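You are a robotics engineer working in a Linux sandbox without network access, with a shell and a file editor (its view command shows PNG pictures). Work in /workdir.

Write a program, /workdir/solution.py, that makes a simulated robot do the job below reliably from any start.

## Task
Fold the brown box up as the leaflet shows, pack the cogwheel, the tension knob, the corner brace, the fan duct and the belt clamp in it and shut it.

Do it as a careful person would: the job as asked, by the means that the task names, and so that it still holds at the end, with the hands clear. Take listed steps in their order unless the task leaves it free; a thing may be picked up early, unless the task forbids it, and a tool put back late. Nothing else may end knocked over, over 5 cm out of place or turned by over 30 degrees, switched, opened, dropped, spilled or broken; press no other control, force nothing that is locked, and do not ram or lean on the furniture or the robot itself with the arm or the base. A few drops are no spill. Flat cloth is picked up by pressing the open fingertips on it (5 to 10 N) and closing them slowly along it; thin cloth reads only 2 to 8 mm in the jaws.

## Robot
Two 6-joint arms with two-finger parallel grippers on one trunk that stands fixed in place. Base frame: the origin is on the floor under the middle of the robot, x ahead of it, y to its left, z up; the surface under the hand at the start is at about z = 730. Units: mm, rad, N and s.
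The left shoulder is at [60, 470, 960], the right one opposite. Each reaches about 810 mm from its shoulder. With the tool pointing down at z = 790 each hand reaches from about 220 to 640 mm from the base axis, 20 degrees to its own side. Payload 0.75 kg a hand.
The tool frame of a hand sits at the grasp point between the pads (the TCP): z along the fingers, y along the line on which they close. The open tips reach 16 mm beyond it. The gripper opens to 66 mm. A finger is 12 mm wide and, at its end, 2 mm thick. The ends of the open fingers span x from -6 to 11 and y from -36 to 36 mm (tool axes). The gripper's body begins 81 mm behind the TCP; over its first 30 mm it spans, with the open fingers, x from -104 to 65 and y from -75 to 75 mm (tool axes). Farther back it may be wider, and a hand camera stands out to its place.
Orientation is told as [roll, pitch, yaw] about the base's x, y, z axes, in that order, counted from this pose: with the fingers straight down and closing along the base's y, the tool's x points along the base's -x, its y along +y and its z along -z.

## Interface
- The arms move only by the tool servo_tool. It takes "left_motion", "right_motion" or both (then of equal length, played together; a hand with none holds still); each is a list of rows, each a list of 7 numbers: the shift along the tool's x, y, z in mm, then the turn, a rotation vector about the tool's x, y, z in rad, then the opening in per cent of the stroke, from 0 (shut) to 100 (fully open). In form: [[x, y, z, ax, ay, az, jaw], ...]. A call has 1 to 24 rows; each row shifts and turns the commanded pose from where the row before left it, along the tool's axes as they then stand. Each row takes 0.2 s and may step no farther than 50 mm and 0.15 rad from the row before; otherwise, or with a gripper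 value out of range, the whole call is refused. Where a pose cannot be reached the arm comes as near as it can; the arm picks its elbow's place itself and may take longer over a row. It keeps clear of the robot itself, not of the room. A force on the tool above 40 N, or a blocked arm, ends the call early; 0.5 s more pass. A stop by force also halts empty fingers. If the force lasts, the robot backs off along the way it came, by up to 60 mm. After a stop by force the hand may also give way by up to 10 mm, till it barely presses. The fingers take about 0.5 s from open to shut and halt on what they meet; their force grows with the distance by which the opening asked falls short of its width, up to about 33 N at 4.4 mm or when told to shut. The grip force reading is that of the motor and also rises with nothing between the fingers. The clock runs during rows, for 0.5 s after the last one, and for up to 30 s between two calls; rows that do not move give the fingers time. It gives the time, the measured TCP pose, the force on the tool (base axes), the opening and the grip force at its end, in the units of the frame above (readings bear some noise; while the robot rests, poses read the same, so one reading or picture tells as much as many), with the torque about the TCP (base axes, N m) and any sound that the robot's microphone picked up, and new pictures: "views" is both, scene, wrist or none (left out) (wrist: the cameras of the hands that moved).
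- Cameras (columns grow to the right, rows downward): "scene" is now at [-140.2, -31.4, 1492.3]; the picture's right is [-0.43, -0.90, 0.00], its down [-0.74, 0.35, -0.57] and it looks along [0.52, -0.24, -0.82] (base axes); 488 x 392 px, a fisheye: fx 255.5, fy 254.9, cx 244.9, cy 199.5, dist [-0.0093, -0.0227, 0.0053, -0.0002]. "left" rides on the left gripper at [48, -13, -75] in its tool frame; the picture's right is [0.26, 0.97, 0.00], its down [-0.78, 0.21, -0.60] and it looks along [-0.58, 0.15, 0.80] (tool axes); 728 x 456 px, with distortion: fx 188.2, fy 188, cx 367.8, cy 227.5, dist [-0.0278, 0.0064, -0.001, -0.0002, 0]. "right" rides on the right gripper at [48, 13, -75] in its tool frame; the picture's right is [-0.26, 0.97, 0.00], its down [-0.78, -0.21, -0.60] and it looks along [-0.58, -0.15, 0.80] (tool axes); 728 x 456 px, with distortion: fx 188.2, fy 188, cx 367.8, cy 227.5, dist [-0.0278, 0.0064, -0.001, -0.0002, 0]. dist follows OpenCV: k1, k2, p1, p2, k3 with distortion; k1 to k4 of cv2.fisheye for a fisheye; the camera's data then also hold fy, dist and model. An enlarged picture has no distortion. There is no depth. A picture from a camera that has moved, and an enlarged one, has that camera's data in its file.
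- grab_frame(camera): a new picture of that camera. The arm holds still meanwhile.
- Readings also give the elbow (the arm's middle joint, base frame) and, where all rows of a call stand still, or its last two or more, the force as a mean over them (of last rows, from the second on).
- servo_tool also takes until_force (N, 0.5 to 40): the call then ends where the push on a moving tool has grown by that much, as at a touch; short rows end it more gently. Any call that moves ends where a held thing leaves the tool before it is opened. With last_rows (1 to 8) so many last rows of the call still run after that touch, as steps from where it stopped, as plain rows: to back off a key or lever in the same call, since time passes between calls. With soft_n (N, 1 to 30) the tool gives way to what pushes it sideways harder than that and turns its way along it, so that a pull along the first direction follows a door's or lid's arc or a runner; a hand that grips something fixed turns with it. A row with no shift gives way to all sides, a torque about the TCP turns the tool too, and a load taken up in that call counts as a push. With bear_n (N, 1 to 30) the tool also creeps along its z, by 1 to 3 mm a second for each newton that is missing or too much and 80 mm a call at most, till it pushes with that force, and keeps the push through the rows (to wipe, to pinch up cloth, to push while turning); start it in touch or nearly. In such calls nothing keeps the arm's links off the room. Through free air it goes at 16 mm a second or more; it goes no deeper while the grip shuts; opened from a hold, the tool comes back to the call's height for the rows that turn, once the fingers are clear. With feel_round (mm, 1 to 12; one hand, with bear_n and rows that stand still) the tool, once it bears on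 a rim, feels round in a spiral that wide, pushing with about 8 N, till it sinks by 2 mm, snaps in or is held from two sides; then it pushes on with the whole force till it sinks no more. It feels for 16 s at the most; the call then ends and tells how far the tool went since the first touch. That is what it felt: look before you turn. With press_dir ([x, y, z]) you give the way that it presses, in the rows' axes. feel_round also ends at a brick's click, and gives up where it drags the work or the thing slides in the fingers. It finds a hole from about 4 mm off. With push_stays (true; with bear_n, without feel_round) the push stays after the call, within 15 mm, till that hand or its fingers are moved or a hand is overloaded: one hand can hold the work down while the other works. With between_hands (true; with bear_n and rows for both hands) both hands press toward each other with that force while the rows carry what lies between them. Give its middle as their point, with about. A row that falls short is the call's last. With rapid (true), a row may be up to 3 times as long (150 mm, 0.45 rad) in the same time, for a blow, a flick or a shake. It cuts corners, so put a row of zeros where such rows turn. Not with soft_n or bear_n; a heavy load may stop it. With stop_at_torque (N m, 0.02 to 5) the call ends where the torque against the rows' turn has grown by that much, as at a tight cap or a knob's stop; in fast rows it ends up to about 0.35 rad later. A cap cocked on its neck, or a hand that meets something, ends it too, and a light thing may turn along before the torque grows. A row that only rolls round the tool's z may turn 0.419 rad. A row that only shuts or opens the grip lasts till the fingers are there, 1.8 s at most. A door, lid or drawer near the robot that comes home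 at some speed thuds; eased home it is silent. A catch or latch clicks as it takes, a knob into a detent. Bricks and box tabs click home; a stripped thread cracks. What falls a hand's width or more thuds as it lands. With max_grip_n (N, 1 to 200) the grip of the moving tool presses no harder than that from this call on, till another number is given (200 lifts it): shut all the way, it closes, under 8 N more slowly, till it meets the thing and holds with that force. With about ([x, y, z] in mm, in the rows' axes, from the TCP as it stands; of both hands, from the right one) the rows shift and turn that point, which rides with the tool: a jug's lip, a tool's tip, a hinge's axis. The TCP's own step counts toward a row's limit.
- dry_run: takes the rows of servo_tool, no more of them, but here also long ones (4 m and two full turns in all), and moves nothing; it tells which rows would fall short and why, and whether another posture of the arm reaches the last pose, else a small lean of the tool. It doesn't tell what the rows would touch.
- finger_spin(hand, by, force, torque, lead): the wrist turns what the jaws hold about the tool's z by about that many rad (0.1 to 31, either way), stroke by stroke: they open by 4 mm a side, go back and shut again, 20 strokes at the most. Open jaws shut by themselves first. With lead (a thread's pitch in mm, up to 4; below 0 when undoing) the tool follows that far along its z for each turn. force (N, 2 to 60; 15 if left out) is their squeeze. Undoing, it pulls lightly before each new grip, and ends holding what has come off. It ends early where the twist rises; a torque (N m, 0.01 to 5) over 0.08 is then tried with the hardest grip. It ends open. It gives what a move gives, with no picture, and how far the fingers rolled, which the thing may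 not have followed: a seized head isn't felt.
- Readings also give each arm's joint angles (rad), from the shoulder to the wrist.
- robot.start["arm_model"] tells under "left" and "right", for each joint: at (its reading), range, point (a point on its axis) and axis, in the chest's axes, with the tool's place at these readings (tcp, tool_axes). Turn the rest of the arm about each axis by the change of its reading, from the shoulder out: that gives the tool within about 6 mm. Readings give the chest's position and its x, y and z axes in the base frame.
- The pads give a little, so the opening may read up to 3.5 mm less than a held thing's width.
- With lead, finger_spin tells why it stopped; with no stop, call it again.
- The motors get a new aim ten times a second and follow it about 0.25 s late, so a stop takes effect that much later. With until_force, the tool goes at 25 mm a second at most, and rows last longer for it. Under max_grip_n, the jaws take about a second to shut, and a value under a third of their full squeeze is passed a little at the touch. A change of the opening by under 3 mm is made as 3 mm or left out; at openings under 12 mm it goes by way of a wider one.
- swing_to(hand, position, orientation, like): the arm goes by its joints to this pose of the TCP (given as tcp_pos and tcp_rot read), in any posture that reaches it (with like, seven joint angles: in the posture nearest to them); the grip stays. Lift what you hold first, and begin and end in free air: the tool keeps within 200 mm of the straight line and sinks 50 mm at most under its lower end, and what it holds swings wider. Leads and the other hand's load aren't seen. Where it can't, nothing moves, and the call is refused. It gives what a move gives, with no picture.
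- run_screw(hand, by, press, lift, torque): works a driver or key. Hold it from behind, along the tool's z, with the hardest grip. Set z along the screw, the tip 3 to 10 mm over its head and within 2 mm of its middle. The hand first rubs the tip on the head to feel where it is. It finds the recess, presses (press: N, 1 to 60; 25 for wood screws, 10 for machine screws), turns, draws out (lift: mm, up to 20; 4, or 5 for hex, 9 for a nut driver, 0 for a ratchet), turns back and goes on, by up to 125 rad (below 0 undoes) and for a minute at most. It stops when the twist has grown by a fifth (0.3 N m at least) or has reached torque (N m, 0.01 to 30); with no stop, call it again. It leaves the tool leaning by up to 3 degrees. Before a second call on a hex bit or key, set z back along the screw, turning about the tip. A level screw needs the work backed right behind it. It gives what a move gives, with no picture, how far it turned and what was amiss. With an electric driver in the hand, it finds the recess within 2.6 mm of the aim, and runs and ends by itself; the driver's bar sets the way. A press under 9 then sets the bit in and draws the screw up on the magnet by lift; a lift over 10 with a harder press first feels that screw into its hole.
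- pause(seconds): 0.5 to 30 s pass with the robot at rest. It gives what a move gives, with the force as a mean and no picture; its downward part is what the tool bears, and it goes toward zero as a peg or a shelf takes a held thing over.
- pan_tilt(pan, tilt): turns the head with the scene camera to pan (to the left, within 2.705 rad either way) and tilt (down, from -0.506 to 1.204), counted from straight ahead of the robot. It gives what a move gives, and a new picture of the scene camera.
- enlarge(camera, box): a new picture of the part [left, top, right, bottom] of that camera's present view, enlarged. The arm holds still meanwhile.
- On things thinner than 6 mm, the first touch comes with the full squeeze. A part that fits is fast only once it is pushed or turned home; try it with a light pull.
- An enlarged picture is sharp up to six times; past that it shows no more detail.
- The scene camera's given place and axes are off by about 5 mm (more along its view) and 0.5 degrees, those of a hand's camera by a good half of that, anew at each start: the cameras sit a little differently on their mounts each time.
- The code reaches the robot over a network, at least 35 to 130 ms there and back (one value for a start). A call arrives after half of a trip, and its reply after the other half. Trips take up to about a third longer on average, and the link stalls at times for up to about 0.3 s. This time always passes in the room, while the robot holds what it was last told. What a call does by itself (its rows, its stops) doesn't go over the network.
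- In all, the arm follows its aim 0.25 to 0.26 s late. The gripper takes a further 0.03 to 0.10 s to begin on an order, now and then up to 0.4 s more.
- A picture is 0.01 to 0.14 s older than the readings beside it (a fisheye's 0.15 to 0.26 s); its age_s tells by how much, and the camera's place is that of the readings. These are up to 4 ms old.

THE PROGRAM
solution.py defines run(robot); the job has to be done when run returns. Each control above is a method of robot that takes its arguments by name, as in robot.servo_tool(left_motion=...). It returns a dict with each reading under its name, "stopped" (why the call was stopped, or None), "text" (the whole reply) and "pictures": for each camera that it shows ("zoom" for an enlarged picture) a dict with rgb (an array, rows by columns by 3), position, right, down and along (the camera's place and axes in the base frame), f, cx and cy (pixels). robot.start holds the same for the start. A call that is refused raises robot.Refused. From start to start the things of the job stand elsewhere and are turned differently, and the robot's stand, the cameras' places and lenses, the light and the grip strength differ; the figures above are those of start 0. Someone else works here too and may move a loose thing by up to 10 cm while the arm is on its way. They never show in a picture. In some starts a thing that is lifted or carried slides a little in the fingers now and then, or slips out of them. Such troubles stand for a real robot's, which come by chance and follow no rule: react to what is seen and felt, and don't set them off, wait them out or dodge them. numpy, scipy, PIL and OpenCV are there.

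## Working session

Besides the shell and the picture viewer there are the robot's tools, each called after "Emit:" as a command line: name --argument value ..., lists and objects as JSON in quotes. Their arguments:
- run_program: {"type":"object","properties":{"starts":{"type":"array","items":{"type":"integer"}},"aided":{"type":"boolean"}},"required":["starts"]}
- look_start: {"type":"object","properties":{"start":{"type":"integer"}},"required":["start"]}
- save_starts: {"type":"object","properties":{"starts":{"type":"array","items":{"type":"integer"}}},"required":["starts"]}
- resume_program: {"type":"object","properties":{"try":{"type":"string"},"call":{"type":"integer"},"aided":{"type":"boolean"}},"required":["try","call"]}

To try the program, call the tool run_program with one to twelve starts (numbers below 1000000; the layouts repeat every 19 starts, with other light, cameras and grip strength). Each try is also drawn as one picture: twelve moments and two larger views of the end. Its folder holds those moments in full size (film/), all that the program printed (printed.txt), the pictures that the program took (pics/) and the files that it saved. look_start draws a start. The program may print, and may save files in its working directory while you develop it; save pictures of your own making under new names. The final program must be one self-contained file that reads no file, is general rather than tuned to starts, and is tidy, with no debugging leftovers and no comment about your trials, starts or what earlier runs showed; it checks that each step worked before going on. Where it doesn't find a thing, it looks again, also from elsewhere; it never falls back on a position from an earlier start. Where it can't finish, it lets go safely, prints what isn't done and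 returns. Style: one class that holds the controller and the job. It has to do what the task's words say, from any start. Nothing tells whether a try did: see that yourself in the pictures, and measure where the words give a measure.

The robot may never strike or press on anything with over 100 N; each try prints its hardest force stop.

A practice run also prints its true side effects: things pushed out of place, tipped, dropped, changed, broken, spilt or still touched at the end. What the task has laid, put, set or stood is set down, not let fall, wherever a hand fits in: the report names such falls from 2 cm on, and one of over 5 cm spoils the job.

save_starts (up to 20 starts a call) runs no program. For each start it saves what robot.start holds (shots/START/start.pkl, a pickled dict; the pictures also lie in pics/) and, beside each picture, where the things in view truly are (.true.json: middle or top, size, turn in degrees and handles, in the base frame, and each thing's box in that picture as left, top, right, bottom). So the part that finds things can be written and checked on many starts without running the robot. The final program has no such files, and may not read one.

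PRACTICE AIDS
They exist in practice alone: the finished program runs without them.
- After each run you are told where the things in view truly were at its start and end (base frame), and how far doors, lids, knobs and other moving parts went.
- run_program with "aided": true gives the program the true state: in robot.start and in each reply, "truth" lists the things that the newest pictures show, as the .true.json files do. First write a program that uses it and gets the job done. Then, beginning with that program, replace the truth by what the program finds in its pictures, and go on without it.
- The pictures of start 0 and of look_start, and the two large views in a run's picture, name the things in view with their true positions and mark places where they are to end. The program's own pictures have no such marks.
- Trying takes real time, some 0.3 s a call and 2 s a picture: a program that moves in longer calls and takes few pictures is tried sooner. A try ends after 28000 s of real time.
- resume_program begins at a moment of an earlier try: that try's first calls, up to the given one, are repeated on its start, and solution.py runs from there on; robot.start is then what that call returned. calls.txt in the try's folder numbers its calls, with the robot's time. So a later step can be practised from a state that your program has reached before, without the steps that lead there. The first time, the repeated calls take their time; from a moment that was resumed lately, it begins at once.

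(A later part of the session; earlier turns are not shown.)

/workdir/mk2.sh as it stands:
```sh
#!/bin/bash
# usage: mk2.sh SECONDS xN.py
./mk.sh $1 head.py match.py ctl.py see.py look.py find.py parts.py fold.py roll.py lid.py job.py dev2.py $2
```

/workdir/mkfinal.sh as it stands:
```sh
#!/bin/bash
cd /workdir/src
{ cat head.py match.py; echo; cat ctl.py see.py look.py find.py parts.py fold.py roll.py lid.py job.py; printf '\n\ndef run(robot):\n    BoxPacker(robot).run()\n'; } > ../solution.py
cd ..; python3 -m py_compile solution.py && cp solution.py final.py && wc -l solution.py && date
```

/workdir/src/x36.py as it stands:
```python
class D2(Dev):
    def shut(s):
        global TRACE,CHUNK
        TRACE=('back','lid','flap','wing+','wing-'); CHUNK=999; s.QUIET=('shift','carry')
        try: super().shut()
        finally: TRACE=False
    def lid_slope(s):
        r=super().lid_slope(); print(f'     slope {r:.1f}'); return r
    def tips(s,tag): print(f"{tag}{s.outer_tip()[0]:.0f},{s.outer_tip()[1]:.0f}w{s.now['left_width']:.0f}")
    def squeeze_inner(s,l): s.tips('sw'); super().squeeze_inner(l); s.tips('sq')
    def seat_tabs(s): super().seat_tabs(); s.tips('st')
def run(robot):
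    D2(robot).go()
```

Emit:
resume_program --try "097_start106" --call 370 --aided true

```text
start 106: the program ran to its end; ended at 1095 s after 72 calls; force stops 0; side effects: none; picture: runs/103_start106/film.png
truly, at the start (base frame, mm): brown box middle [351.0, -156.0, 731.0], turned 172.0 degrees; cogwheel middle [500.0, 231.0, 738.0], turned -151.0 degrees; brown box inside top [351.0, -157.0, 733.0], turned 172.0 degrees; tension knob middle [248.0, 56.0, 738.0], turned -107.0 degrees; corner brace middle [581.0, 122.0, 739.0], turned 138.0 degrees; fan duct middle [370.0, 88.0, 738.0], turned 46.0 degrees; belt clamp middle [500.0, 161.0, 738.0], turned -88.0 degrees; brown box front wall middle [365.0, -52.0, 731.0], turned to -0.0 degrees (shut 90.0, open 0.0); brown box right side middle [243.0, -141.0, 731.0], turned to -0.0 degrees (shut 90.0, open 0.0); brown box wall top middle [368.0, -27.0, 731.0], turned to -0.0 degrees (shut 90.0, open 0.0); brown box right front ear middle [257.0, -35.0, 731.0], turned to -0.0 degrees (shut 90.0, open 0.0); brown box back wall middle [337.0, -259.0, 731.0], turned to -0.0 degrees (shut 90.0, open 0.0); brown box left side middle [459.0, -170.0, 731.0], turned to 0.0 degrees (shut 90.0, open 0.0); brown box inner wall middle [372.0, -1.0, 731.0], turned to -0.0 degrees (shut 90.0, open 0.0); brown box right back ear middle [229.0, -244.0, 731.0], turned to 0.0 degrees (shut 90.0, open 0.0); brown box left front ear middle [473.0, -64.0, 731.0], turned to -0.0 degrees (shut 90.0, open 0.0)
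truly, at the end (base frame, mm): brown box middle [340.0, -21.0, 731.0], turned 179.0 degrees; cogwheel middle [500.0, 231.0, 738.0], turned -151.0 degrees; brown box inside top [340.0, -23.0, 733.0], turned 179.0 degrees; tension knob middle [308.0, 245.0, 738.0], turned -148.0 degrees; corner brace middle [581.0, 122.0, 739.0], turned 138.0 degrees; fan duct middle [400.0, 200.0, 738.0], turned 150.0 degrees; belt clamp middle [500.0, 161.0, 738.0], turned -88.0 degrees; brown box wall top middle [341.0, 58.0, 776.0], turned to 92.0 degrees (shut 90.0, open 0.0); brown box inner wall middle [341.0, 54.0, 754.0], turned to 87.1 degrees (shut 90.0, open 0.0); brown box front wall middle [341.0, 61.0, 754.0], turned to 89.4 degrees (shut 90.0, open 0.0); brown box left front ear middle [399.0, 57.0, 754.0], turned to 89.6 degrees (shut 90.0, open 0.0); brown box left side middle [427.0, -22.0, 754.0], turned to 89.8 degrees (shut 90.0, open 0.0); brown box right front ear middle [283.0, 59.0, 754.0], turned to 89.6 degrees (shut 90.0, open 0.0); brown box right side middle [253.0, -19.0, 754.0], turned to 89.7 degrees (shut 90.0, open 0.0); brown box left back ear middle [400.0, -99.0, 754.0], turned to 91.4 degrees (shut 90.0, open 0.0); brown box right back ear middle [277.0, -98.0, 754.0], turned to 90.2 degrees (shut 90.0, open 0.0)
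truly, parts that move: brown box front wall turns from 90 (shut) to 0 (open) degrees: -0 at the start, -0.1 to 91.6 on the way, 89.4 at the end; brown box right side turns from 90 (shut) to 0 (open) degrees: -0 at the start, -0 to 147.2 on the way, 89.7 at the end; brown box wall top turns from 90 (shut) to 0 (open) degrees: -0 at the start, -0 to 98.9 on the way, 92 at the end; brown box right front ear turns from 90 (shut) to 0 (open) degrees: -0 at the start, -26.2 to 150.2 on the way, 89.6 at the end; brown box back wall turns from 90 (shut) to 0 (open) degrees: -0 at the start, -0.7 to 0.5 on the way, 0 at the end; brown box left side turns from 90 (shut) to 0 (open) degrees: 0 at the start, 0 to 138.8 on the way, 89.8 at the end; brown box inner wall turns from 90 (shut) to 0 (open) degrees: -0 at the start, -0.1 to 109.9 on the way, 87.1 at the end; brown box right back ear turns from 90 (shut) to 0 (open) degrees: 0 at the start, -26.7 to 151.4 on the way, 90.2 at the end
```

```bash
cd /workdir; cut -c1-150 runs/103_start106/log.txt
```

```text
   > 370 roll_front sweep_inner
     373r -41,26 w40 F-6,5 (332,-13,0.0) 53,58,17
     374r -40,27 w2 F4,9 (332,-12,0.0) 53,58,17
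     376l 130,40|104,53 w29 F6,3  53,58,17
     377l 94,41|53,51 w42 F10,3  89,71,18
     378l 96,34|56,44 w42 F8,6  85,85,24
     379l 97,35|56,44 w42 F9,5  85,85,24
     380l 95,35|55,43 w42 F10,4  85,85,24
     381l 93,31|49,39 w45 F10,4  90,87,24
     382l 93,27|49,34 w45 F10,6  90,92,24
     383l 91,24|49,29 w42 F10,5  89,96,28
     384l 89,22|51,26 w38 F6,7  88,98,35
     385l 89,20|51,24 w38 F-5,6  88,98,37
     386l 89,20|51,24 w38 F-2,3  88,98,37
     387l 90,14|56,17 w34 F8,6  88,98,52
     388l 83,15|63,15 w20 F9,8  89,95,64
     389l 87,4|54,3 w33 F16,15 (331,-11,0.0) 88,96,59
     390l 82,3|74,3 w8 F-7,4 (332,-12,0.0) 90,70,110
     391l 84,7|64,7 w20 F2,-5  90,70,108
     392l 85,15|65,15 w20 F-2,-6  90,70,108
     393l 83,15|75,15 w8 F-12,9 (333,-14,0.0) 90,71,109
   :: 394 ['heard: click, click']
     394l 83,13|74,13 w9 F-13,16  90,81,100
     395r -101,113 w30 F7,-5  90,81,100
     396l 89,13|68,13 w21 F2,-3 (333,-13,0.0) 89,81,98
     397l 90,80|24,80 w66 F1,-7  89,81,98
== 6 the front wall (call 397)
406 t1003 inner (333,-13,-0.4) [89,90,89]true[89,81,98]
   > 406 press 
417 t1033 inner (333,-14,-0.4) [90,94,84]
END cpu 16 {'front': 89, 'side-': 90, 'top': 94, 'front ear-': 90, 'back': 0, 'side+': 90, 'inner': 85, 'back ear-': 90, 'front ear+': 90, 'lid': 0, '
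   > 418 roll_front straddle_front
     421r -41,28 w40 F-6,5 (333,-15,0.0) 89,94,85
     422r -40,28 w2 F2,8 (336,-13,-1.0) 89,94,85
     424l 91,41|51,41 w40 F-2,4 (335,-13,-1.0) 89,94,86
     425l 85,13|55,13 w30 F10,4  89,94,86
     426l 83,12|75,12 w8 F-13,7 (338,-18,0.0) 90,94,87
     427l 83,11|74,11 w9 F-8,15 (338,-17,0.0) 90,94,87
     428r -101,114 w30 F8,-5 (337,-16,0.0) 90,94,87
     429l 83,12|74,11 w9 F6,19 (336,-15,0.0) 90,94,87
     430l 85,12|74,10 w11 F12,20  91,94,87
     431l 89,11|74,7 w15 F16,21  91,94,87
     432l 91,12|74,6 w18 F20,22  91,94,87
     433l 99,22|67,10 w34 F-17,-4 (337,-17,-1.0) 89,92,87
     434l 94,89|28,89 w66 F-4,-6 (337,-20,-1.0) 89,92,87
442 t1095 inner (338,-20,-1.1) [90,93,86]
```

```bash
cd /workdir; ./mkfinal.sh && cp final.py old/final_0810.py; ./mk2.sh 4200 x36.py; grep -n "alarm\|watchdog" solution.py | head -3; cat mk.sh
```

```text
1751 solution.py
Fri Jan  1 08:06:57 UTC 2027
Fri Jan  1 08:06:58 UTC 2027
#!/bin/bash
# usage: mk.sh SECONDS file... -> solution.py with a hard wall-clock watchdog
T=$1; shift
{ echo "import faulthandler; faulthandler.dump_traceback_later($T, exit=True)"; for f in "$@"; do cat src/$f; echo; done; } > solution.py
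python3 -m py_compile solution.py && date
```

Emit:
run_program --starts '[130,131,132,133,134,135,136,137,139,145,146,147]' --aided true

```text
start 130: the program ran to its end; ended at 2187 s after 913 calls; force stops 3, the hardest at 45 N; side effects: none; picture: runs/104_start130/film.png
truly, at the start (base frame, mm): brown box middle [295.0, -123.0, 731.0], turned 173.0 degrees; cogwheel middle [490.0, 151.0, 738.0], turned 41.0 degrees; brown box inside top [295.0, -125.0, 733.0], turned 173.0 degrees; tension knob middle [471.0, 63.0, 738.0], turned 164.0 degrees; corner brace middle [336.0, 131.0, 739.0], turned -38.0 degrees; fan duct middle [414.0, 153.0, 738.0], turned -152.0 degrees; belt clamp middle [299.0, 295.0, 738.0], turned 168.0 degrees; brown box front wall middle [307.0, -20.0, 731.0], turned to -0.0 degrees (shut 90.0, open 0.0); brown box left front ear middle [416.0, -30.0, 731.0], turned to -0.0 degrees (shut 90.0, open 0.0); brown box wall top middle [311.0, 6.0, 731.0], turned to -0.0 degrees (shut 90.0, open 0.0); brown box left side middle [404.0, -136.0, 731.0], turned to 0.0 degrees (shut 90.0, open 0.0); brown box inner wall middle [314.0, 31.0, 731.0], turned to -0.0 degrees (shut 90.0, open 0.0); brown box right front ear middle [200.0, -4.0, 731.0], turned to -0.0 degrees (shut 90.0, open 0.0); brown box right side middle [187.0, -110.0, 731.0], turned to -0.0 degrees (shut 90.0, open 0.0); brown box back wall middle [283.0, -227.0, 731.0], turned to -0.0 degrees (shut 90.0, open 0.0); brown box left back ear middle [391.0, -239.0, 731.0], turned to 0.0 degrees (shut 90.0, open 0.0)
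truly, at the end (base frame, mm): brown box middle [336.0, -8.0, 731.0], turned 179.0 degrees; brown box inside top [336.0, -10.0, 733.0], turned 179.0 degrees; top bearing middle [275.0, 410.0, 735.0], turned -90.0 degrees; stepper driver middle [285.0, -535.0, 742.0], turned -81.0 degrees; bed plate middle [265.0, 495.0, 734.0], turned -94.0 degrees; bed arm middle [432.0, 474.0, 744.0], turned -88.0 degrees; stepper driver middle [225.0, -535.0, 742.0], turned -82.0 degrees; stepper driver middle [285.0, -590.0, 742.0], turned -94.0 degrees; stepper driver middle [225.0, -590.0, 742.0], turned -86.0 degrees; stepper driver middle [285.0, -645.0, 742.0], turned -94.0 degrees; control board middle [403.0, -628.0, 742.0], turned -86.0 degrees; stepper driver middle [225.0, -645.0, 742.0], turned -86.0 degrees; lift base middle [360.0, 660.0, 755.0], turned -90.0 degrees; top bridge middle [220.0, 660.0, 738.0], turned -88.0 degrees; brown box wall top middle [337.0, 71.0, 776.0], turned to 92.9 degrees (shut 90.0, open 0.0); lift leaflet middle [639.0, 590.0, 863.0], turned -90.0 degrees
truly, parts that move: brown box front wall turns from 90 (shut) to 0 (open) degrees: -0 at the start, -0.1 to 91.5 on the way, 89.4 at the end; brown box left front ear turns from 90 (shut) to 0 (open) degrees: -0 at the start, -36.6 to 154.5 on the way, 89.6 at the end; brown box wall top turns from 90 (shut) to 0 (open) degrees: -0 at the start, -0 to 96.8 on the way, 92.9 at the end; brown box left side turns from 90 (shut) to 0 (open) degrees: 0 at the start, 0 to 150.4 on the way, 89.8 at the end; brown box inner wall turns from 90 (shut) to 0 (open) degrees: -0 at the start, -0 to 107.5 on the way, 86.2 at the end; brown box right front ear turns from 90 (shut) to 0 (open) degrees: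 -0 at the start, -15.8 to 148.2 on the way, 89.6 at the end; brown box right side turns from 90 (shut) to 0 (open) degrees: -0 at the start, -0 to 143.3 on the way, 89.6 at the end; brown box back wall turns from 90 (shut) to 0 (open) degrees: -0 at the start, -1.1 to 90.6 on the way, 88.1 at the end

start 131: the program ran to its end; ended at 1982 s after 815 calls; force stops 1, the hardest at 42 N; side effects: none; picture: runs/104_start131/film.png
truly, at the start (base frame, mm): brown box middle [341.0, -87.0, 731.0], turned 148.0 degrees; cogwheel middle [551.0, 142.0, 738.0], turned -98.0 degrees; brown box inside top [340.0, -88.0, 733.0], turned 148.0 degrees; tension knob middle [290.0, 128.0, 738.0], turned -72.0 degrees; corner brace middle [438.0, 136.0, 739.0], turned -58.0 degrees; fan duct middle [395.0, 281.0, 738.0], turned 65.0 degrees; belt clamp middle [470.0, 208.0, 738.0], turned -79.0 degrees; brown box back wall middle [286.0, -176.0, 731.0], turned to -0.0 degrees (shut 90.0, open 0.0); brown box front wall middle [395.0, 2.0, 731.0], turned to -0.0 degrees (shut 90.0, open 0.0); brown box right side middle [248.0, -30.0, 731.0], turned to -0.0 degrees (shut 90.0, open 0.0); brown box left side middle [433.0, -144.0, 731.0], turned to 0.0 degrees (shut 90.0, open 0.0); brown box wall top middle [409.0, 24.0, 731.0], turned to -0.0 degrees (shut 90.0, open 0.0); brown box right back ear middle [193.0, -118.0, 731.0], turned to 0.0 degrees (shut 90.0, open 0.0); brown box left back ear middle [379.0, -232.0, 731.0], turned to 0.0 degrees (shut 90.0, open 0.0); brown box right front ear middle [304.0, 61.0, 731.0], turned to -0.0 degrees (shut 90.0, open 0.0); brown box left front ear middle [489.0, -53.0, 731.0], turned to -0.0 degrees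 (shut 90.0, open 0.0)
truly, at the end (base frame, mm): brown box middle [334.0, -10.0, 731.0], turned 179.0 degrees; brown box inside top [334.0, -12.0, 733.0], turned 179.0 degrees; hand knob middle [265.0, 410.0, 739.0], turned -90.0 degrees; bed plate middle [315.0, 495.0, 734.0], turned -94.0 degrees; stepper driver middle [335.0, -535.0, 742.0], turned -81.0 degrees; stepper driver middle [275.0, -535.0, 742.0], turned -82.0 degrees; stepper driver middle [335.0, -590.0, 742.0], turned -94.0 degrees; stepper driver middle [275.0, -590.0, 742.0], turned -86.0 degrees; bed arm middle [482.0, 474.0, 744.0], turned -88.0 degrees; control board middle [445.0, -597.0, 742.0], turned -90.0 degrees; stepper driver middle [335.0, -645.0, 742.0], turned -94.0 degrees; stepper driver middle [275.0, -645.0, 742.0], turned -86.0 degrees; top bridge middle [270.0, 660.0, 738.0], turned -88.0 degrees; lift base middle [410.0, 660.0, 755.0], turned -90.0 degrees; brown box wall top middle [335.0, 68.0, 776.0], turned to 93.9 degrees (shut 90.0, open 0.0); brown box back wall middle [333.0, -93.0, 754.0], turned to 87.3 degrees (shut 90.0, open 0.0)
truly, parts that move: brown box back wall turns from 90 (shut) to 0 (open) degrees: -0 at the start, -0.7 to 90.6 on the way, 87.3 at the end; brown box front wall turns from 90 (shut) to 0 (open) degrees: -0 at the start, -0.1 to 91.6 on the way, 89.4 at the end; brown box right side turns from 90 (shut) to 0 (open) degrees: -0 at the start, -0 to 148.1 on the way, 89.7 at the end; brown box left side turns from 90 (shut) to 0 (open) degrees: 0 at the start, 0 to 140.6 on the way, 89.7 at the end; brown box wall top turns from 90 (shut) to 0 (open) degrees: -0 at the start, -0 to 98 on the way, 93.9 at the end; brown box right back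 ear turns from 90 (shut) to 0 (open) degrees: 0 at the start, -28 to 149.9 on the way, 89.4 at the end; brown box left back ear turns from 90 (shut) to 0 (open) degrees: 0 at the start, -9.6 to 151 on the way, 89.4 at the end; brown box right front ear turns from 90 (shut) to 0 (open) degrees: -0 at the start, -27.8 to 152.1 on the way, 89.6 at the end

start 132: the program ran to its end; ended at 2085 s after 809 calls; force stops 0; side effects: none; picture: runs/104_start132/film.png
truly, at the start (base frame, mm): brown box middle [404.0, -145.0, 731.0], turned 170.0 degrees; cogwheel middle [613.0, 172.0, 738.0], turned -156.0 degrees; brown box inside top [404.0, -146.0, 733.0], turned 170.0 degrees; tension knob middle [462.0, 131.0, 738.0], turned 94.0 degrees; corner brace middle [564.0, 105.0, 739.0], turned -170.0 degrees; fan duct middle [473.0, 245.0, 738.0], turned 7.0 degrees; belt clamp middle [398.0, 121.0, 738.0], turned 79.0 degrees; brown box front wall middle [423.0, -42.0, 731.0], turned to -0.0 degrees (shut 90.0, open 0.0); brown box right side middle [297.0, -125.0, 731.0], turned to -0.0 degrees (shut 90.0, open 0.0); brown box back wall middle [385.0, -247.0, 731.0], turned to -0.0 degrees (shut 90.0, open 0.0); brown box left side middle [512.0, -164.0, 731.0], turned to 0.0 degrees (shut 90.0, open 0.0); brown box wall top middle [427.0, -17.0, 731.0], turned to -0.0 degrees (shut 90.0, open 0.0); brown box right front ear middle [316.0, -20.0, 731.0], turned to -0.0 degrees (shut 90.0, open 0.0); brown box inner wall middle [432.0, 9.0, 731.0], turned to -0.0 degrees (shut 90.0, open 0.0); brown box right back ear middle [278.0, -227.0, 731.0], turned to 0.0 degrees (shut 90.0, open 0.0); brown box left front ear middle [531.0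, -59.0, 731.0], turned to -0.0 degrees (shut 90.0, open 0.0)
truly, at the end (base frame, mm): brown box middle [336.0, -7.0, 731.0], turned 180.0 degrees; brown box inside top [336.0, -9.0, 733.0], turned 180.0 degrees; hand knob middle [315.0, 360.0, 739.0], turned -90.0 degrees; bed plate middle [365.0, 445.0, 734.0], turned -94.0 degrees; stepper driver middle [325.0, -585.0, 742.0], turned -82.0 degrees; stepper driver middle [385.0, -585.0, 742.0], turned -81.0 degrees; top bridge middle [320.0, 610.0, 738.0], turned -88.0 degrees; bed arm middle [532.0, 424.0, 744.0], turned -88.0 degrees; stepper driver middle [325.0, -640.0, 742.0], turned -86.0 degrees; stepper driver middle [385.0, -640.0, 742.0], turned -94.0 degrees; lift base middle [460.0, 610.0, 755.0], turned -90.0 degrees; brown box back wall middle [335.0, -90.0, 754.0], turned to 87.2 degrees (shut 90.0, open 0.0); stepper driver middle [325.0, -695.0, 742.0], turned -86.0 degrees; stepper driver middle [385.0, -695.0, 742.0], turned -94.0 degrees; brown box wall top middle [336.0, 71.0, 776.0], turned to 93.5 degrees (shut 90.0, open 0.0); control board middle [495.0, -645.0, 742.0], turned -90.0 degrees
truly, parts that move: brown box front wall turns from 90 (shut) to 0 (open) degrees: -0 at the start, -0.1 to 91.4 on the way, 89.4 at the end; brown box right side turns from 90 (shut) to 0 (open) degrees: -0 at the start, -0 to 142.4 on the way, 89.6 at the end; brown box back wall turns from 90 (shut) to 0 (open) degrees: -0 at the start, -1 to 90.6 on the way, 87.2 at the end; brown box left side turns from 90 (shut) to 0 (open) degrees: 0 at the start, 0 to 148 on the way, 90.1 at the end; brown box wall top turns from 90 (shut) to 0 (open) degrees: -0 at the start, -0.1 to 97.6 on the way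, 93.5 at the end; brown box right front ear turns from 90 (shut) to 0 (open) degrees: -0 at the start, -13.2 to 151.6 on the way, 89.6 at the end; brown box inner wall turns from 90 (shut) to 0 (open) degrees: -0 at the start, -0.1 to 109.6 on the way, 85.6 at the end; brown box right back ear turns from 90 (shut) to 0 (open) degrees: 0 at the start, -13.5 to 150.1 on the way, 89.4 at the end

start 133: the program ran to its end; ended at 2013 s after 824 calls; force stops 2, the hardest at 43 N; side effects: none; picture: runs/104_start133/film.png
truly, at the start (base frame, mm): brown box middle [358.0, -155.0, 731.0], turned 151.0 degrees; cogwheel middle [254.0, 258.0, 738.0], turned 2.0 degrees; brown box inside top [357.0, -156.0, 733.0], turned 151.0 degrees; tension knob middle [465.0, 136.0, 738.0], turned -57.0 degrees; corner brace middle [232.0, 28.0, 739.0], turned 146.0 degrees; fan duct middle [393.0, 99.0, 738.0], turned 47.0 degrees; belt clamp middle [322.0, 87.0, 738.0], turned 38.0 degrees; brown box front wall middle [409.0, -64.0, 731.0], turned to -0.0 degrees (shut 90.0, open 0.0); brown box wall top middle [422.0, -41.0, 731.0], turned to -0.0 degrees (shut 90.0, open 0.0); brown box inner wall middle [434.0, -19.0, 731.0], turned to -0.0 degrees (shut 90.0, open 0.0); brown box left front ear middle [505.0, -115.0, 731.0], turned to -0.0 degrees (shut 90.0, open 0.0); brown box left side middle [453.0, -208.0, 731.0], turned to 0.0 degrees (shut 90.0, open 0.0); box leaflet middle [629.0, -138.0, 863.0], turned -92.0 degrees; brown box right front ear middle [316.0, -8.0, 731.0], turned to -0.0 degrees (shut 90.0, open 0.0); brown box right side middle [263.0, -101.0, 731.0], turned to -0.0 degrees (shut 90.0, open 0.0); brown box back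 wall middle [307.0, -246.0, 731.0], turned to -0.0 degrees (shut 90.0, open 0.0)
truly, at the end (base frame, mm): brown box middle [336.0, -6.0, 731.0], turned -180.0 degrees; brown box inside top [336.0, -8.0, 733.0], turned -180.0 degrees; bed plate middle [265.0, 395.0, 734.0], turned -94.0 degrees; bed arm middle [432.0, 374.0, 744.0], turned -88.0 degrees; lift base middle [360.0, 560.0, 755.0], turned -90.0 degrees; top bridge middle [220.0, 560.0, 738.0], turned -88.0 degrees; stepper driver middle [285.0, -635.0, 742.0], turned -81.0 degrees; lift leaflet middle [639.0, 490.0, 863.0], turned -90.0 degrees; stepper driver middle [225.0, -635.0, 742.0], turned -82.0 degrees; lift motor middle [355.0, 705.0, 760.0], turned -85.0 degrees; stepper driver middle [285.0, -690.0, 742.0], turned -94.0 degrees; brown box wall top middle [336.0, 72.0, 776.0], turned to 94.0 degrees (shut 90.0, open 0.0); brown box back wall middle [336.0, -89.0, 754.0], turned to 87.3 degrees (shut 90.0, open 0.0); brown box left back ear middle [397.0, -84.0, 754.0], turned to 89.4 degrees (shut 90.0, open 0.0); stepper driver middle [225.0, -690.0, 742.0], turned -86.0 degrees; control board middle [395.0, -695.0, 742.0], turned -90.0 degrees
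truly, parts that move: brown box front wall turns from 90 (shut) to 0 (open) degrees: -0 at the start, -0.1 to 91.6 on the way, 89.4 at the end; brown box wall top turns from 90 (shut) to 0 (open) degrees: -0 at the start, -0 to 96.4 on the way, 94 at the end; brown box inner wall turns from 90 (shut) to 0 (open) degrees: -0 at the start, -0.1 to 108.9 on the way, 85.1 at the end; brown box left front ear turns from 90 (shut) to 0 (open) degrees: -0 at the start, -12.5 to 152.7 on the way, 89.6 at the end; brown box left side turns from 90 (shut) to 0 (open) degrees: 0 at the start, 0 to 142.1 on the way, 89.9 at the end; brown box right front ear turns from 90 (shut) to 0 (open) degrees: -0 at the start, -12 to 151.1 on the way, 89.6 at the end; brown box right side turns from 90 (shut) to 0 (open) degrees: -0 at the start, -0 to 141.9 on the way, 89.6 at the end; brown box back wall turns from 90 (shut) to 0 (open) degrees: -0 at the start, -0.6 to 90.6 on the way, 87.3 at the end

start 134: the program ran to its end; ended at 2028 s after 845 calls; force stops 2, the hardest at 53 N; side effects: none; picture: runs/104_start134/film.png
truly, at the start (base frame, mm): brown box middle [323.0, -155.0, 731.0], turned -174.0 degrees; cogwheel middle [411.0, 16.0, 738.0], turned 160.0 degrees; brown box inside top [324.0, -157.0, 733.0], turned -174.0 degrees; tension knob middle [499.0, 68.0, 738.0], turned 29.0 degrees; corner brace middle [321.0, 162.0, 739.0], turned -71.0 degrees; fan duct middle [498.0, -4.0, 738.0], turned -153.0 degrees; belt clamp middle [409.0, 110.0, 738.0], turned 2.0 degrees; bed spacer middle [390.0, 275.0, 738.0], turned -90.0 degrees; top bearing middle [325.0, 260.0, 735.0], turned -90.0 degrees; hand knob middle [265.0, 260.0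, 739.0], turned -90.0 degrees; brown box back wall middle [335.0, -259.0, 731.0], turned to -0.0 degrees (shut 90.0, open 0.0); bed spacer middle [390.0, 325.0, 738.0], turned -90.0 degrees; brown box left back ear middle [443.0, -246.0, 731.0], turned to 0.0 degrees (shut 90.0, open 0.0); brown box inner wall middle [306.0, -1.0, 731.0], turned to -0.0 degrees (shut 90.0, open 0.0); brown box left side middle [432.0, -143.0, 731.0], turned to 0.0 degrees (shut 90.0, open 0.0); brown box left front ear middle [420.0, -37.0, 731.0], turned to -0.0 degrees (shut 90.0, open 0.0)
truly, at the end (base frame, mm): brown box middle [334.0, -5.0, 731.0], turned 180.0 degrees; brown box inside top [334.0, -7.0, 733.0], turned 180.0 degrees; bed plate middle [315.0, 345.0, 734.0], turned -94.0 degrees; top bridge middle [270.0, 510.0, 738.0], turned -88.0 degrees; lift base middle [410.0, 510.0, 755.0], turned -90.0 degrees; hand knob middle [265.0, 260.0, 739.0], turned -90.0 degrees; bed arm middle [482.0, 324.0, 744.0], turned -88.0 degrees; lift motor middle [405.0, 655.0, 760.0], turned -85.0 degrees; stepper driver middle [335.0, -685.0, 742.0], turned -81.0 degrees; stepper driver middle [275.0, -685.0, 742.0], turned -82.0 degrees; brown box wall top middle [334.0, 74.0, 776.0], turned to 93.8 degrees (shut 90.0, open 0.0); lift leaflet middle [689.0, 440.0, 863.0], turned -90.0 degrees; brown box back wall middle [333.0, -88.0, 754.0], turned to 87.3 degrees (shut 90.0, open 0.0); brown box front wall middle [334.0, 77.0, 754.0], turned to 89.4 degrees (shut 90.0, open 0.0); brown box left back ear middle [394.0, -84.0, 754.0], turned to 89.4 degrees (shut 90.0, open 0.0); brown box inner wall middle [334.0, 70.0, 754.0], turned to 85.3 degrees (shut 90.0, open 0.0)
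truly, parts that move: brown box back wall turns from 90 (shut) to 0 (open) degrees: -0 at the start, -0.6 to 90.6 on the way, 87.3 at the end; brown box left back ear turns from 90 (shut) to 0 (open) degrees: 0 at the start, -17.7 to 154.3 on the way, 89.4 at the end; brown box inner wall turns from 90 (shut) to 0 (open) degrees: -0 at the start, -0.1 to 107.4 on the way, 85.3 at the end; brown box left side turns from 90 (shut) to 0 (open) degrees: 0 at the start, 0 to 144 on the way, 89.7 at the end; brown box left front ear turns from 90 (shut) to 0 (open) degrees: -0 at the start, -17.3 to 152.5 on the way, 89.6 at the end; brown box lid turns from 90 (shut) to 0 (open) degrees: -0 at the start, -0.6 to 94.5 on the way, 94.5 at the end; brown box wall top turns from 90 (shut) to 0 (open) degrees: -0 at the start, -0 to 98.1 on the way, 93.8 at the end; brown box lid flap turns from 90 (shut) to 0 (open) degrees: 0 at the start, 0 to 120.8 on the way, 85.1 at the end

start 135: the program ran to its end; ended at 2273 s after 947 calls; force stops 1, the hardest at 44 N; side effects: none; picture: runs/104_start135/film.png
truly, at the start (base frame, mm): brown box middle [350.0, -135.0, 731.0], turned -155.0 degrees; cogwheel middle [547.0, 27.0, 738.0], turned 64.0 degrees; brown box inside top [351.0, -136.0, 733.0], turned -155.0 degrees; tension knob middle [432.0, 163.0, 738.0], turned -47.0 degrees; corner brace middle [400.0, 86.0, 739.0], turned 57.0 degrees; fan duct middle [528.0, -46.0, 738.0], turned -59.0 degrees; belt clamp middle [266.0, 102.0, 738.0], turned 69.0 degrees; brown box back wall middle [394.0, -229.0, 731.0], turned to -0.0 degrees (shut 90.0, open 0.0); brown box right back ear middle [295.0, -275.0, 731.0], turned to 0.0 degrees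 (shut 90.0, open 0.0); brown box right side middle [251.0, -181.0, 731.0], turned to 0.0 degrees (shut 90.0, open 0.0); brown box left back ear middle [493.0, -183.0, 731.0], turned to 0.0 degrees (shut 90.0, open 0.0); brown box left side middle [449.0, -89.0, 731.0], turned to 0.0 degrees (shut 90.0, open 0.0); brown box lid middle [436.0, -319.0, 731.0], turned to -0.0 degrees (shut 90.0, open 0.0); brown box front wall middle [306.0, -41.0, 731.0], turned to -0.0 degrees (shut 90.0, open 0.0); brown box right lid wing middle [348.0, -364.0, 731.0], turned to 0.0 degrees (shut 90.0, open 0.0); brown box left lid wing middle [527.0, -280.0, 731.0], turned to 0.0 degrees (shut 90.0, open 0.0)
truly, at the end (base frame, mm): brown box middle [328.0, -10.0, 731.0], turned 180.0 degrees; brown box inside top [328.0, -11.0, 733.0], turned 180.0 degrees; fan duct middle [327.0, -11.0, 741.0], turned -1.0 degrees; bed plate middle [315.0, 345.0, 734.0], turned -94.0 degrees; top bridge middle [270.0, 510.0, 738.0], turned -88.0 degrees; lift base middle [410.0, 510.0, 755.0], turned -90.0 degrees; hand knob middle [265.0, 260.0, 739.0], turned -90.0 degrees; bed arm middle [482.0, 324.0, 744.0], turned -88.0 degrees; lift motor middle [405.0, 655.0, 760.0], turned -85.0 degrees; stepper driver middle [335.0, -685.0, 742.0], turned -81.0 degrees; stepper driver middle [275.0, -685.0, 742.0], turned -82.0 degrees; brown box back wall middle [328.0, -92.0, 754.0], turned to 87.3 degrees (shut 90.0, open 0.0); brown box wall top middle [329.0, 69.0, 776.0], turned to 93.5 degrees (shut 90.0, open 0.0); lift leaflet middle [689.0, 440.0, 863.0], turned -90.0 degrees; brown box right back ear middle [267.0, -88.0, 754.0], turned to 89.4 degrees (shut 90.0, open 0.0); brown box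 left back ear middle [389.0, -88.0, 754.0], turned to 89.4 degrees (shut 90.0, open 0.0)
truly, parts that move: brown box back wall turns from 90 (shut) to 0 (open) degrees: -0 at the start, -1 to 90.7 on the way, 87.3 at the end; brown box right back ear turns from 90 (shut) to 0 (open) degrees: 0 at the start, -21 to 151.4 on the way, 89.4 at the end; brown box right side turns from 90 (shut) to 0 (open) degrees: 0 at the start, 0 to 145.2 on the way, 89.5 at the end; brown box left back ear turns from 90 (shut) to 0 (open) degrees: 0 at the start, -11 to 150.7 on the way, 89.4 at the end; brown box left side turns from 90 (shut) to 0 (open) degrees: 0 at the start, 0 to 141.2 on the way, 89.6 at the end; brown box lid turns from 90 (shut) to 0 (open) degrees: -0 at the start, -3.6 to 95 on the way, 94.9 at the end; brown box front wall turns from 90 (shut) to 0 (open) degrees: -0 at the start, -0.1 to 91.6 on the way, 89.4 at the end; brown box right lid wing turns from 90 (shut) to 0 (open) degrees: 0 at the start, 0 to 157.7 on the way, 93.7 at the end

start 136: the program ran to its end; ended at 1995 s after 810 calls; force stops 3, the hardest at 48 N; side effects: none; picture: runs/104_start136/film.png
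truly, at the start (base frame, mm): brown box middle [299.0, -277.0, 731.0], turned 172.0 degrees; cogwheel middle [518.0, 120.0, 738.0], turned -20.0 degrees; brown box inside top [299.0, -279.0, 733.0], turned 172.0 degrees; tension knob middle [384.0, -2.0, 738.0], turned -79.0 degrees; corner brace middle [455.0, -47.0, 739.0], turned -99.0 degrees; fan duct middle [273.0, 85.0, 738.0], turned 72.0 degrees; belt clamp middle [398.0, 106.0, 738.0], turned -98.0 degrees; brown box inner wall middle [320.0, -123.0, 731.0], turned to -0.0 degrees (shut 90.0, open 0.0); bed spacer middle [340.0, 275.0, 738.0], turned -90.0 degrees; top bearing middle [275.0, 260.0, 735.0], turned -90.0 degrees; brown box wall top middle [316.0, -148.0, 731.0], turned to -0.0 degrees (shut 90.0, open 0.0); hand knob middle [215.0, 260.0, 739.0], turned -90.0 degrees; brown box front wall middle [313.0, -174.0, 731.0], turned to -0.0 degrees (shut 90.0, open 0.0); brown box left side middle [407.0, -291.0, 731.0], turned to 0.0 degrees (shut 90.0, open 0.0); brown box left front ear middle [421.0, -186.0, 731.0], turned to -0.0 degrees (shut 90.0, open 0.0); bed spacer middle [340.0, 325.0, 738.0], turned -90.0 degrees
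truly, at the end (base frame, mm): brown box middle [333.0, -14.0, 731.0], turned 179.0 degrees; brown box inside top [333.0, -16.0, 733.0], turned 179.0 degrees; bed plate middle [265.0, 345.0, 734.0], turned -94.0 degrees; lift base middle [360.0, 510.0, 755.0], turned -90.0 degrees; bed arm middle [432.0, 324.0, 744.0], turned -88.0 degrees; top bridge middle [220.0, 510.0, 738.0], turned -88.0 degrees; lift leaflet middle [639.0, 440.0, 863.0], turned -90.0 degrees; lift motor middle [355.0, 655.0, 760.0], turned -85.0 degrees; stepper driver middle [285.0, -685.0, 742.0], turned -81.0 degrees; brown box back wall middle [331.0, -97.0, 754.0], turned to 87.3 degrees (shut 90.0, open 0.0); brown box left back ear middle [392.0, -94.0, 754.0], turned to 89.4 degrees (shut 90.0, open 0.0); brown box right back ear middle [270.0, -92.0, 754.0], turned to 89.4 degrees (shut 90.0, open 0.0); stepper driver middle [225.0, -685.0, 742.0], turned -82.0 degrees; brown box wall top middle [334.0, 64.0, 776.0], turned to 93.8 degrees (shut 90.0, open 0.0); brown box front wall middle [334.0, 68.0, 754.0], turned to 89.4 degrees (shut 90.0, open 0.0); box leaflet middle [682.0, -240.0, 863.0], turned -98.0 degrees
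truly, parts that move: brown box inner wall turns from 90 (shut) to 0 (open) degrees: -0 at the start, -0.2 to 109.4 on the way, 85.3 at the end; brown box wall top turns from 90 (shut) to 0 (open) degrees: -0 at the start, -0 to 97.8 on the way, 93.8 at the end; brown box front wall turns from 90 (shut) to 0 (open) degrees: -0 at the start, -0.1 to 91.6 on the way, 89.4 at the end; brown box left side turns from 90 (shut) to 0 (open) degrees: 0 at the start, 0 to 142.6 on the way, 89.7 at the end; brown box left front ear turns from 90 (shut) to 0 (open) degrees: -0 at the start, -13.6 to 151.7 on the way, 89.6 at the end; brown box back wall turns from 90 (shut) to 0 (open) degrees: -0 at the start, -0.7 to 90.6 on the way, 87.3 at the end; brown box left back ear turns from 90 (shut) to 0 (open) degrees: 0 at the start, -13.9 to 153.5 on the way, 89.4 at the end; brown box lid turns from 90 (shut) to 0 (open) degrees: -0 at the start, -0.5 to 95 on the way, 94.4 at the end

start 137: the program ran to its end; ended at 2039 s after 827 calls; force stops 2, the hardest at 47 N; side effects: none; picture: runs/104_start137/film.png
truly, at the start (base frame, mm): brown box middle [350.0, -141.0, 731.0], turned 165.0 degrees; cogwheel middle [459.0, 105.0, 738.0], turned 20.0 degrees; brown box inside top [350.0, -142.0, 733.0], turned 165.0 degrees; tension knob middle [385.0, 124.0, 738.0], turned 110.0 degrees; corner brace middle [350.0, 237.0, 739.0], turned -96.0 degrees; fan duct middle [529.0, 185.0, 738.0], turned -88.0 degrees; belt clamp middle [307.0, 127.0, 738.0], turned -105.0 degrees; brown box right front ear middle [272.0, -10.0, 731.0], turned to -0.0 degrees (shut 90.0, open 0.0); brown box right side middle [245.0, -113.0, 731.0], turned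 to -0.0 degrees (shut 90.0, open 0.0); brown box front wall middle [377.0, -40.0, 731.0], turned to -0.0 degrees (shut 90.0, open 0.0); brown box wall top middle [384.0, -15.0, 731.0], turned to -0.0 degrees (shut 90.0, open 0.0); bed arm middle [482.0, 374.0, 744.0], turned -88.0 degrees; brown box inner wall middle [390.0, 10.0, 731.0], turned to -0.0 degrees (shut 90.0, open 0.0); bed spacer middle [390.0, 375.0, 738.0], turned -90.0 degrees; bed spacer middle [390.0, 325.0, 738.0], turned -90.0 degrees; bed spacer middle [390.0, 425.0, 738.0], turned -90.0 degrees
truly, at the end (base frame, mm): brown box middle [333.0, 5.0, 732.0], turned 180.0 degrees; brown box inside top [333.0, 3.0, 733.0], turned 180.0 degrees; bed plate middle [315.0, 395.0, 734.0], turned -94.0 degrees; hand knob middle [265.0, 310.0, 739.0], turned -90.0 degrees; bed arm middle [482.0, 374.0, 744.0], turned -88.0 degrees; top bridge middle [270.0, 560.0, 738.0], turned -88.0 degrees; lift base middle [410.0, 560.0, 755.0], turned -90.0 degrees; stepper driver middle [335.0, -635.0, 742.0], turned -81.0 degrees; stepper driver middle [275.0, -635.0, 742.0], turned -82.0 degrees; brown box wall top middle [333.0, 83.0, 776.0], turned to 94.9 degrees (shut 90.0, open 0.0); stepper driver middle [335.0, -690.0, 742.0], turned -94.0 degrees; stepper driver middle [275.0, -690.0, 742.0], turned -86.0 degrees; brown box front wall middle [333.0, 87.0, 754.0], turned to 89.4 degrees (shut 90.0, open 0.0); brown box inner wall middle [333.0, 80.0, 754.0], turned to 84.1 degrees (shut 90.0, open 0.0); brown box right front ear middle [275.0, 83.0, 754.0], turned to 89.6 degrees (shut 90.0, open 0.0); brown box lid flap middle [333.0, 75.0, 757.0], turned to 86.2 degrees (shut 90.0, open 0.0)
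truly, parts that move: brown box right front ear turns from 90 (shut) to 0 (open) degrees: -0 at the start, -10.6 to 146.8 on the way, 89.6 at the end; brown box right side turns from 90 (shut) to 0 (open) degrees: -0 at the start, -0 to 141.2 on the way, 89.8 at the end; brown box front wall turns from 90 (shut) to 0 (open) degrees: -0 at the start, -0.1 to 91.7 on the way, 89.4 at the end; brown box wall top turns from 90 (shut) to 0 (open) degrees: -0 at the start, -0 to 98.1 on the way, 94.9 at the end; brown box inner wall turns from 90 (shut) to 0 (open) degrees: -0 at the start, -0 to 108.3 on the way, 84.1 at the end; brown box lid flap turns from 90 (shut) to 0 (open) degrees: 0 at the start, 0 to 141.8 on the way, 86.2 at the end; brown box lid turns from 90 (shut) to 0 (open) degrees: -0 at the start, -0.5 to 93.4 on the way, 93.4 at the end; brown box left lid wing turns from 90 (shut) to 0 (open) degrees: 0 at the start, 0 to 156.8 on the way, 89.8 at the end

start 139: the program ran to its end; ended at 2090 s after 840 calls; force stops 2, the hardest at 51 N; side effects: none; picture: runs/104_start139/film.png
truly, at the start (base frame, mm): brown box middle [434.0, -216.0, 731.0], turned 144.0 degrees; cogwheel middle [492.0, 30.0, 738.0], turned 18.0 degrees; brown box inside top [433.0, -217.0, 733.0], turned 144.0 degrees; tension knob middle [423.0, 25.0, 738.0], turned 28.0 degrees; corner brace middle [307.0, 68.0, 739.0], turned 67.0 degrees; fan duct middle [555.0, 14.0, 738.0], turned 98.0 degrees; belt clamp middle [587.0, 120.0, 738.0], turned 140.0 degrees; top bearing middle [375.0, 260.0, 735.0], turned -90.0 degrees; bed spacer middle [440.0, 275.0, 738.0], turned -90.0 degrees; hand knob middle [315.0, 260.0, 739.0], turned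 -90.0 degrees; brown box right side middle [345.0, -152.0, 731.0], turned to -0.0 degrees (shut 90.0, open 0.0); bed spacer middle [440.0, 325.0, 738.0], turned -90.0 degrees; brown box right back ear middle [285.0, -236.0, 731.0], turned to 0.0 degrees (shut 90.0, open 0.0); brown box back wall middle [373.0, -300.0, 731.0], turned to -0.0 degrees (shut 90.0, open 0.0); bed plate middle [365.0, 345.0, 734.0], turned -94.0 degrees; brown box right front ear middle [408.0, -65.0, 731.0], turned to -0.0 degrees (shut 90.0, open 0.0)
truly, at the end (base frame, mm): brown box middle [334.0, -11.0, 731.0], turned 180.0 degrees; brown box inside top [334.0, -12.0, 733.0], turned 180.0 degrees; bed plate middle [365.0, 345.0, 734.0], turned -94.0 degrees; top bridge middle [320.0, 510.0, 738.0], turned -88.0 degrees; hand knob middle [315.0, 260.0, 739.0], turned -90.0 degrees; lift base middle [460.0, 510.0, 755.0], turned -90.0 degrees; bed arm middle [532.0, 324.0, 744.0], turned -88.0 degrees; lift motor middle [455.0, 655.0, 760.0], turned -85.0 degrees; stepper driver middle [325.0, -685.0, 742.0], turned -82.0 degrees; stepper driver middle [385.0, -685.0, 742.0], turned -81.0 degrees; brown box back wall middle [334.0, -93.0, 754.0], turned to 87.3 degrees (shut 90.0, open 0.0); brown box wall top middle [335.0, 68.0, 776.0], turned to 92.6 degrees (shut 90.0, open 0.0); brown box left back ear middle [396.0, -89.0, 754.0], turned to 89.4 degrees (shut 90.0, open 0.0); brown box front wall middle [335.0, 71.0, 754.0], turned to 89.4 degrees (shut 90.0, open 0.0); brown box inner wall middle [335.0, 64.0, 754.0], turned to 86.5 degrees (shut 90.0, open 0.0); brown box right front ear middle [276.0, 68.0, 754.0], turned to 89.6 degrees (shut 90.0, open 0.0)
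truly, parts that move: brown box right side turns from 90 (shut) to 0 (open) degrees: -0 at the start, -0 to 142 on the way, 89.5 at the end; brown box right back ear turns from 90 (shut) to 0 (open) degrees: 0 at the start, -12.5 to 150 on the way, 89.4 at the end; brown box back wall turns from 90 (shut) to 0 (open) degrees: -0 at the start, -1.1 to 90.6 on the way, 87.3 at the end; brown box right front ear turns from 90 (shut) to 0 (open) degrees: -0 at the start, -12.2 to 151.2 on the way, 89.6 at the end; brown box lid turns from 90 (shut) to 0 (open) degrees: -0 at the start, -0.7 to 94.2 on the way, 94.2 at the end; brown box left lid wing turns from 90 (shut) to 0 (open) degrees: 0 at the start, 0 to 154.8 on the way, 88.8 at the end; brown box lid flap turns from 90 (shut) to 0 (open) degrees: 0 at the start, 0 to 121.8 on the way, 85.4 at the end; brown box right lid wing turns from 90 (shut) to 0 (open) degrees: 0 at the start, 0 to 155.3 on the way, 91.8 at the end

start 145: the program ran to its end; ended at 2112 s after 842 calls; force stops 2, the hardest at 51 N; side effects: none; picture: runs/104_start145/film.png
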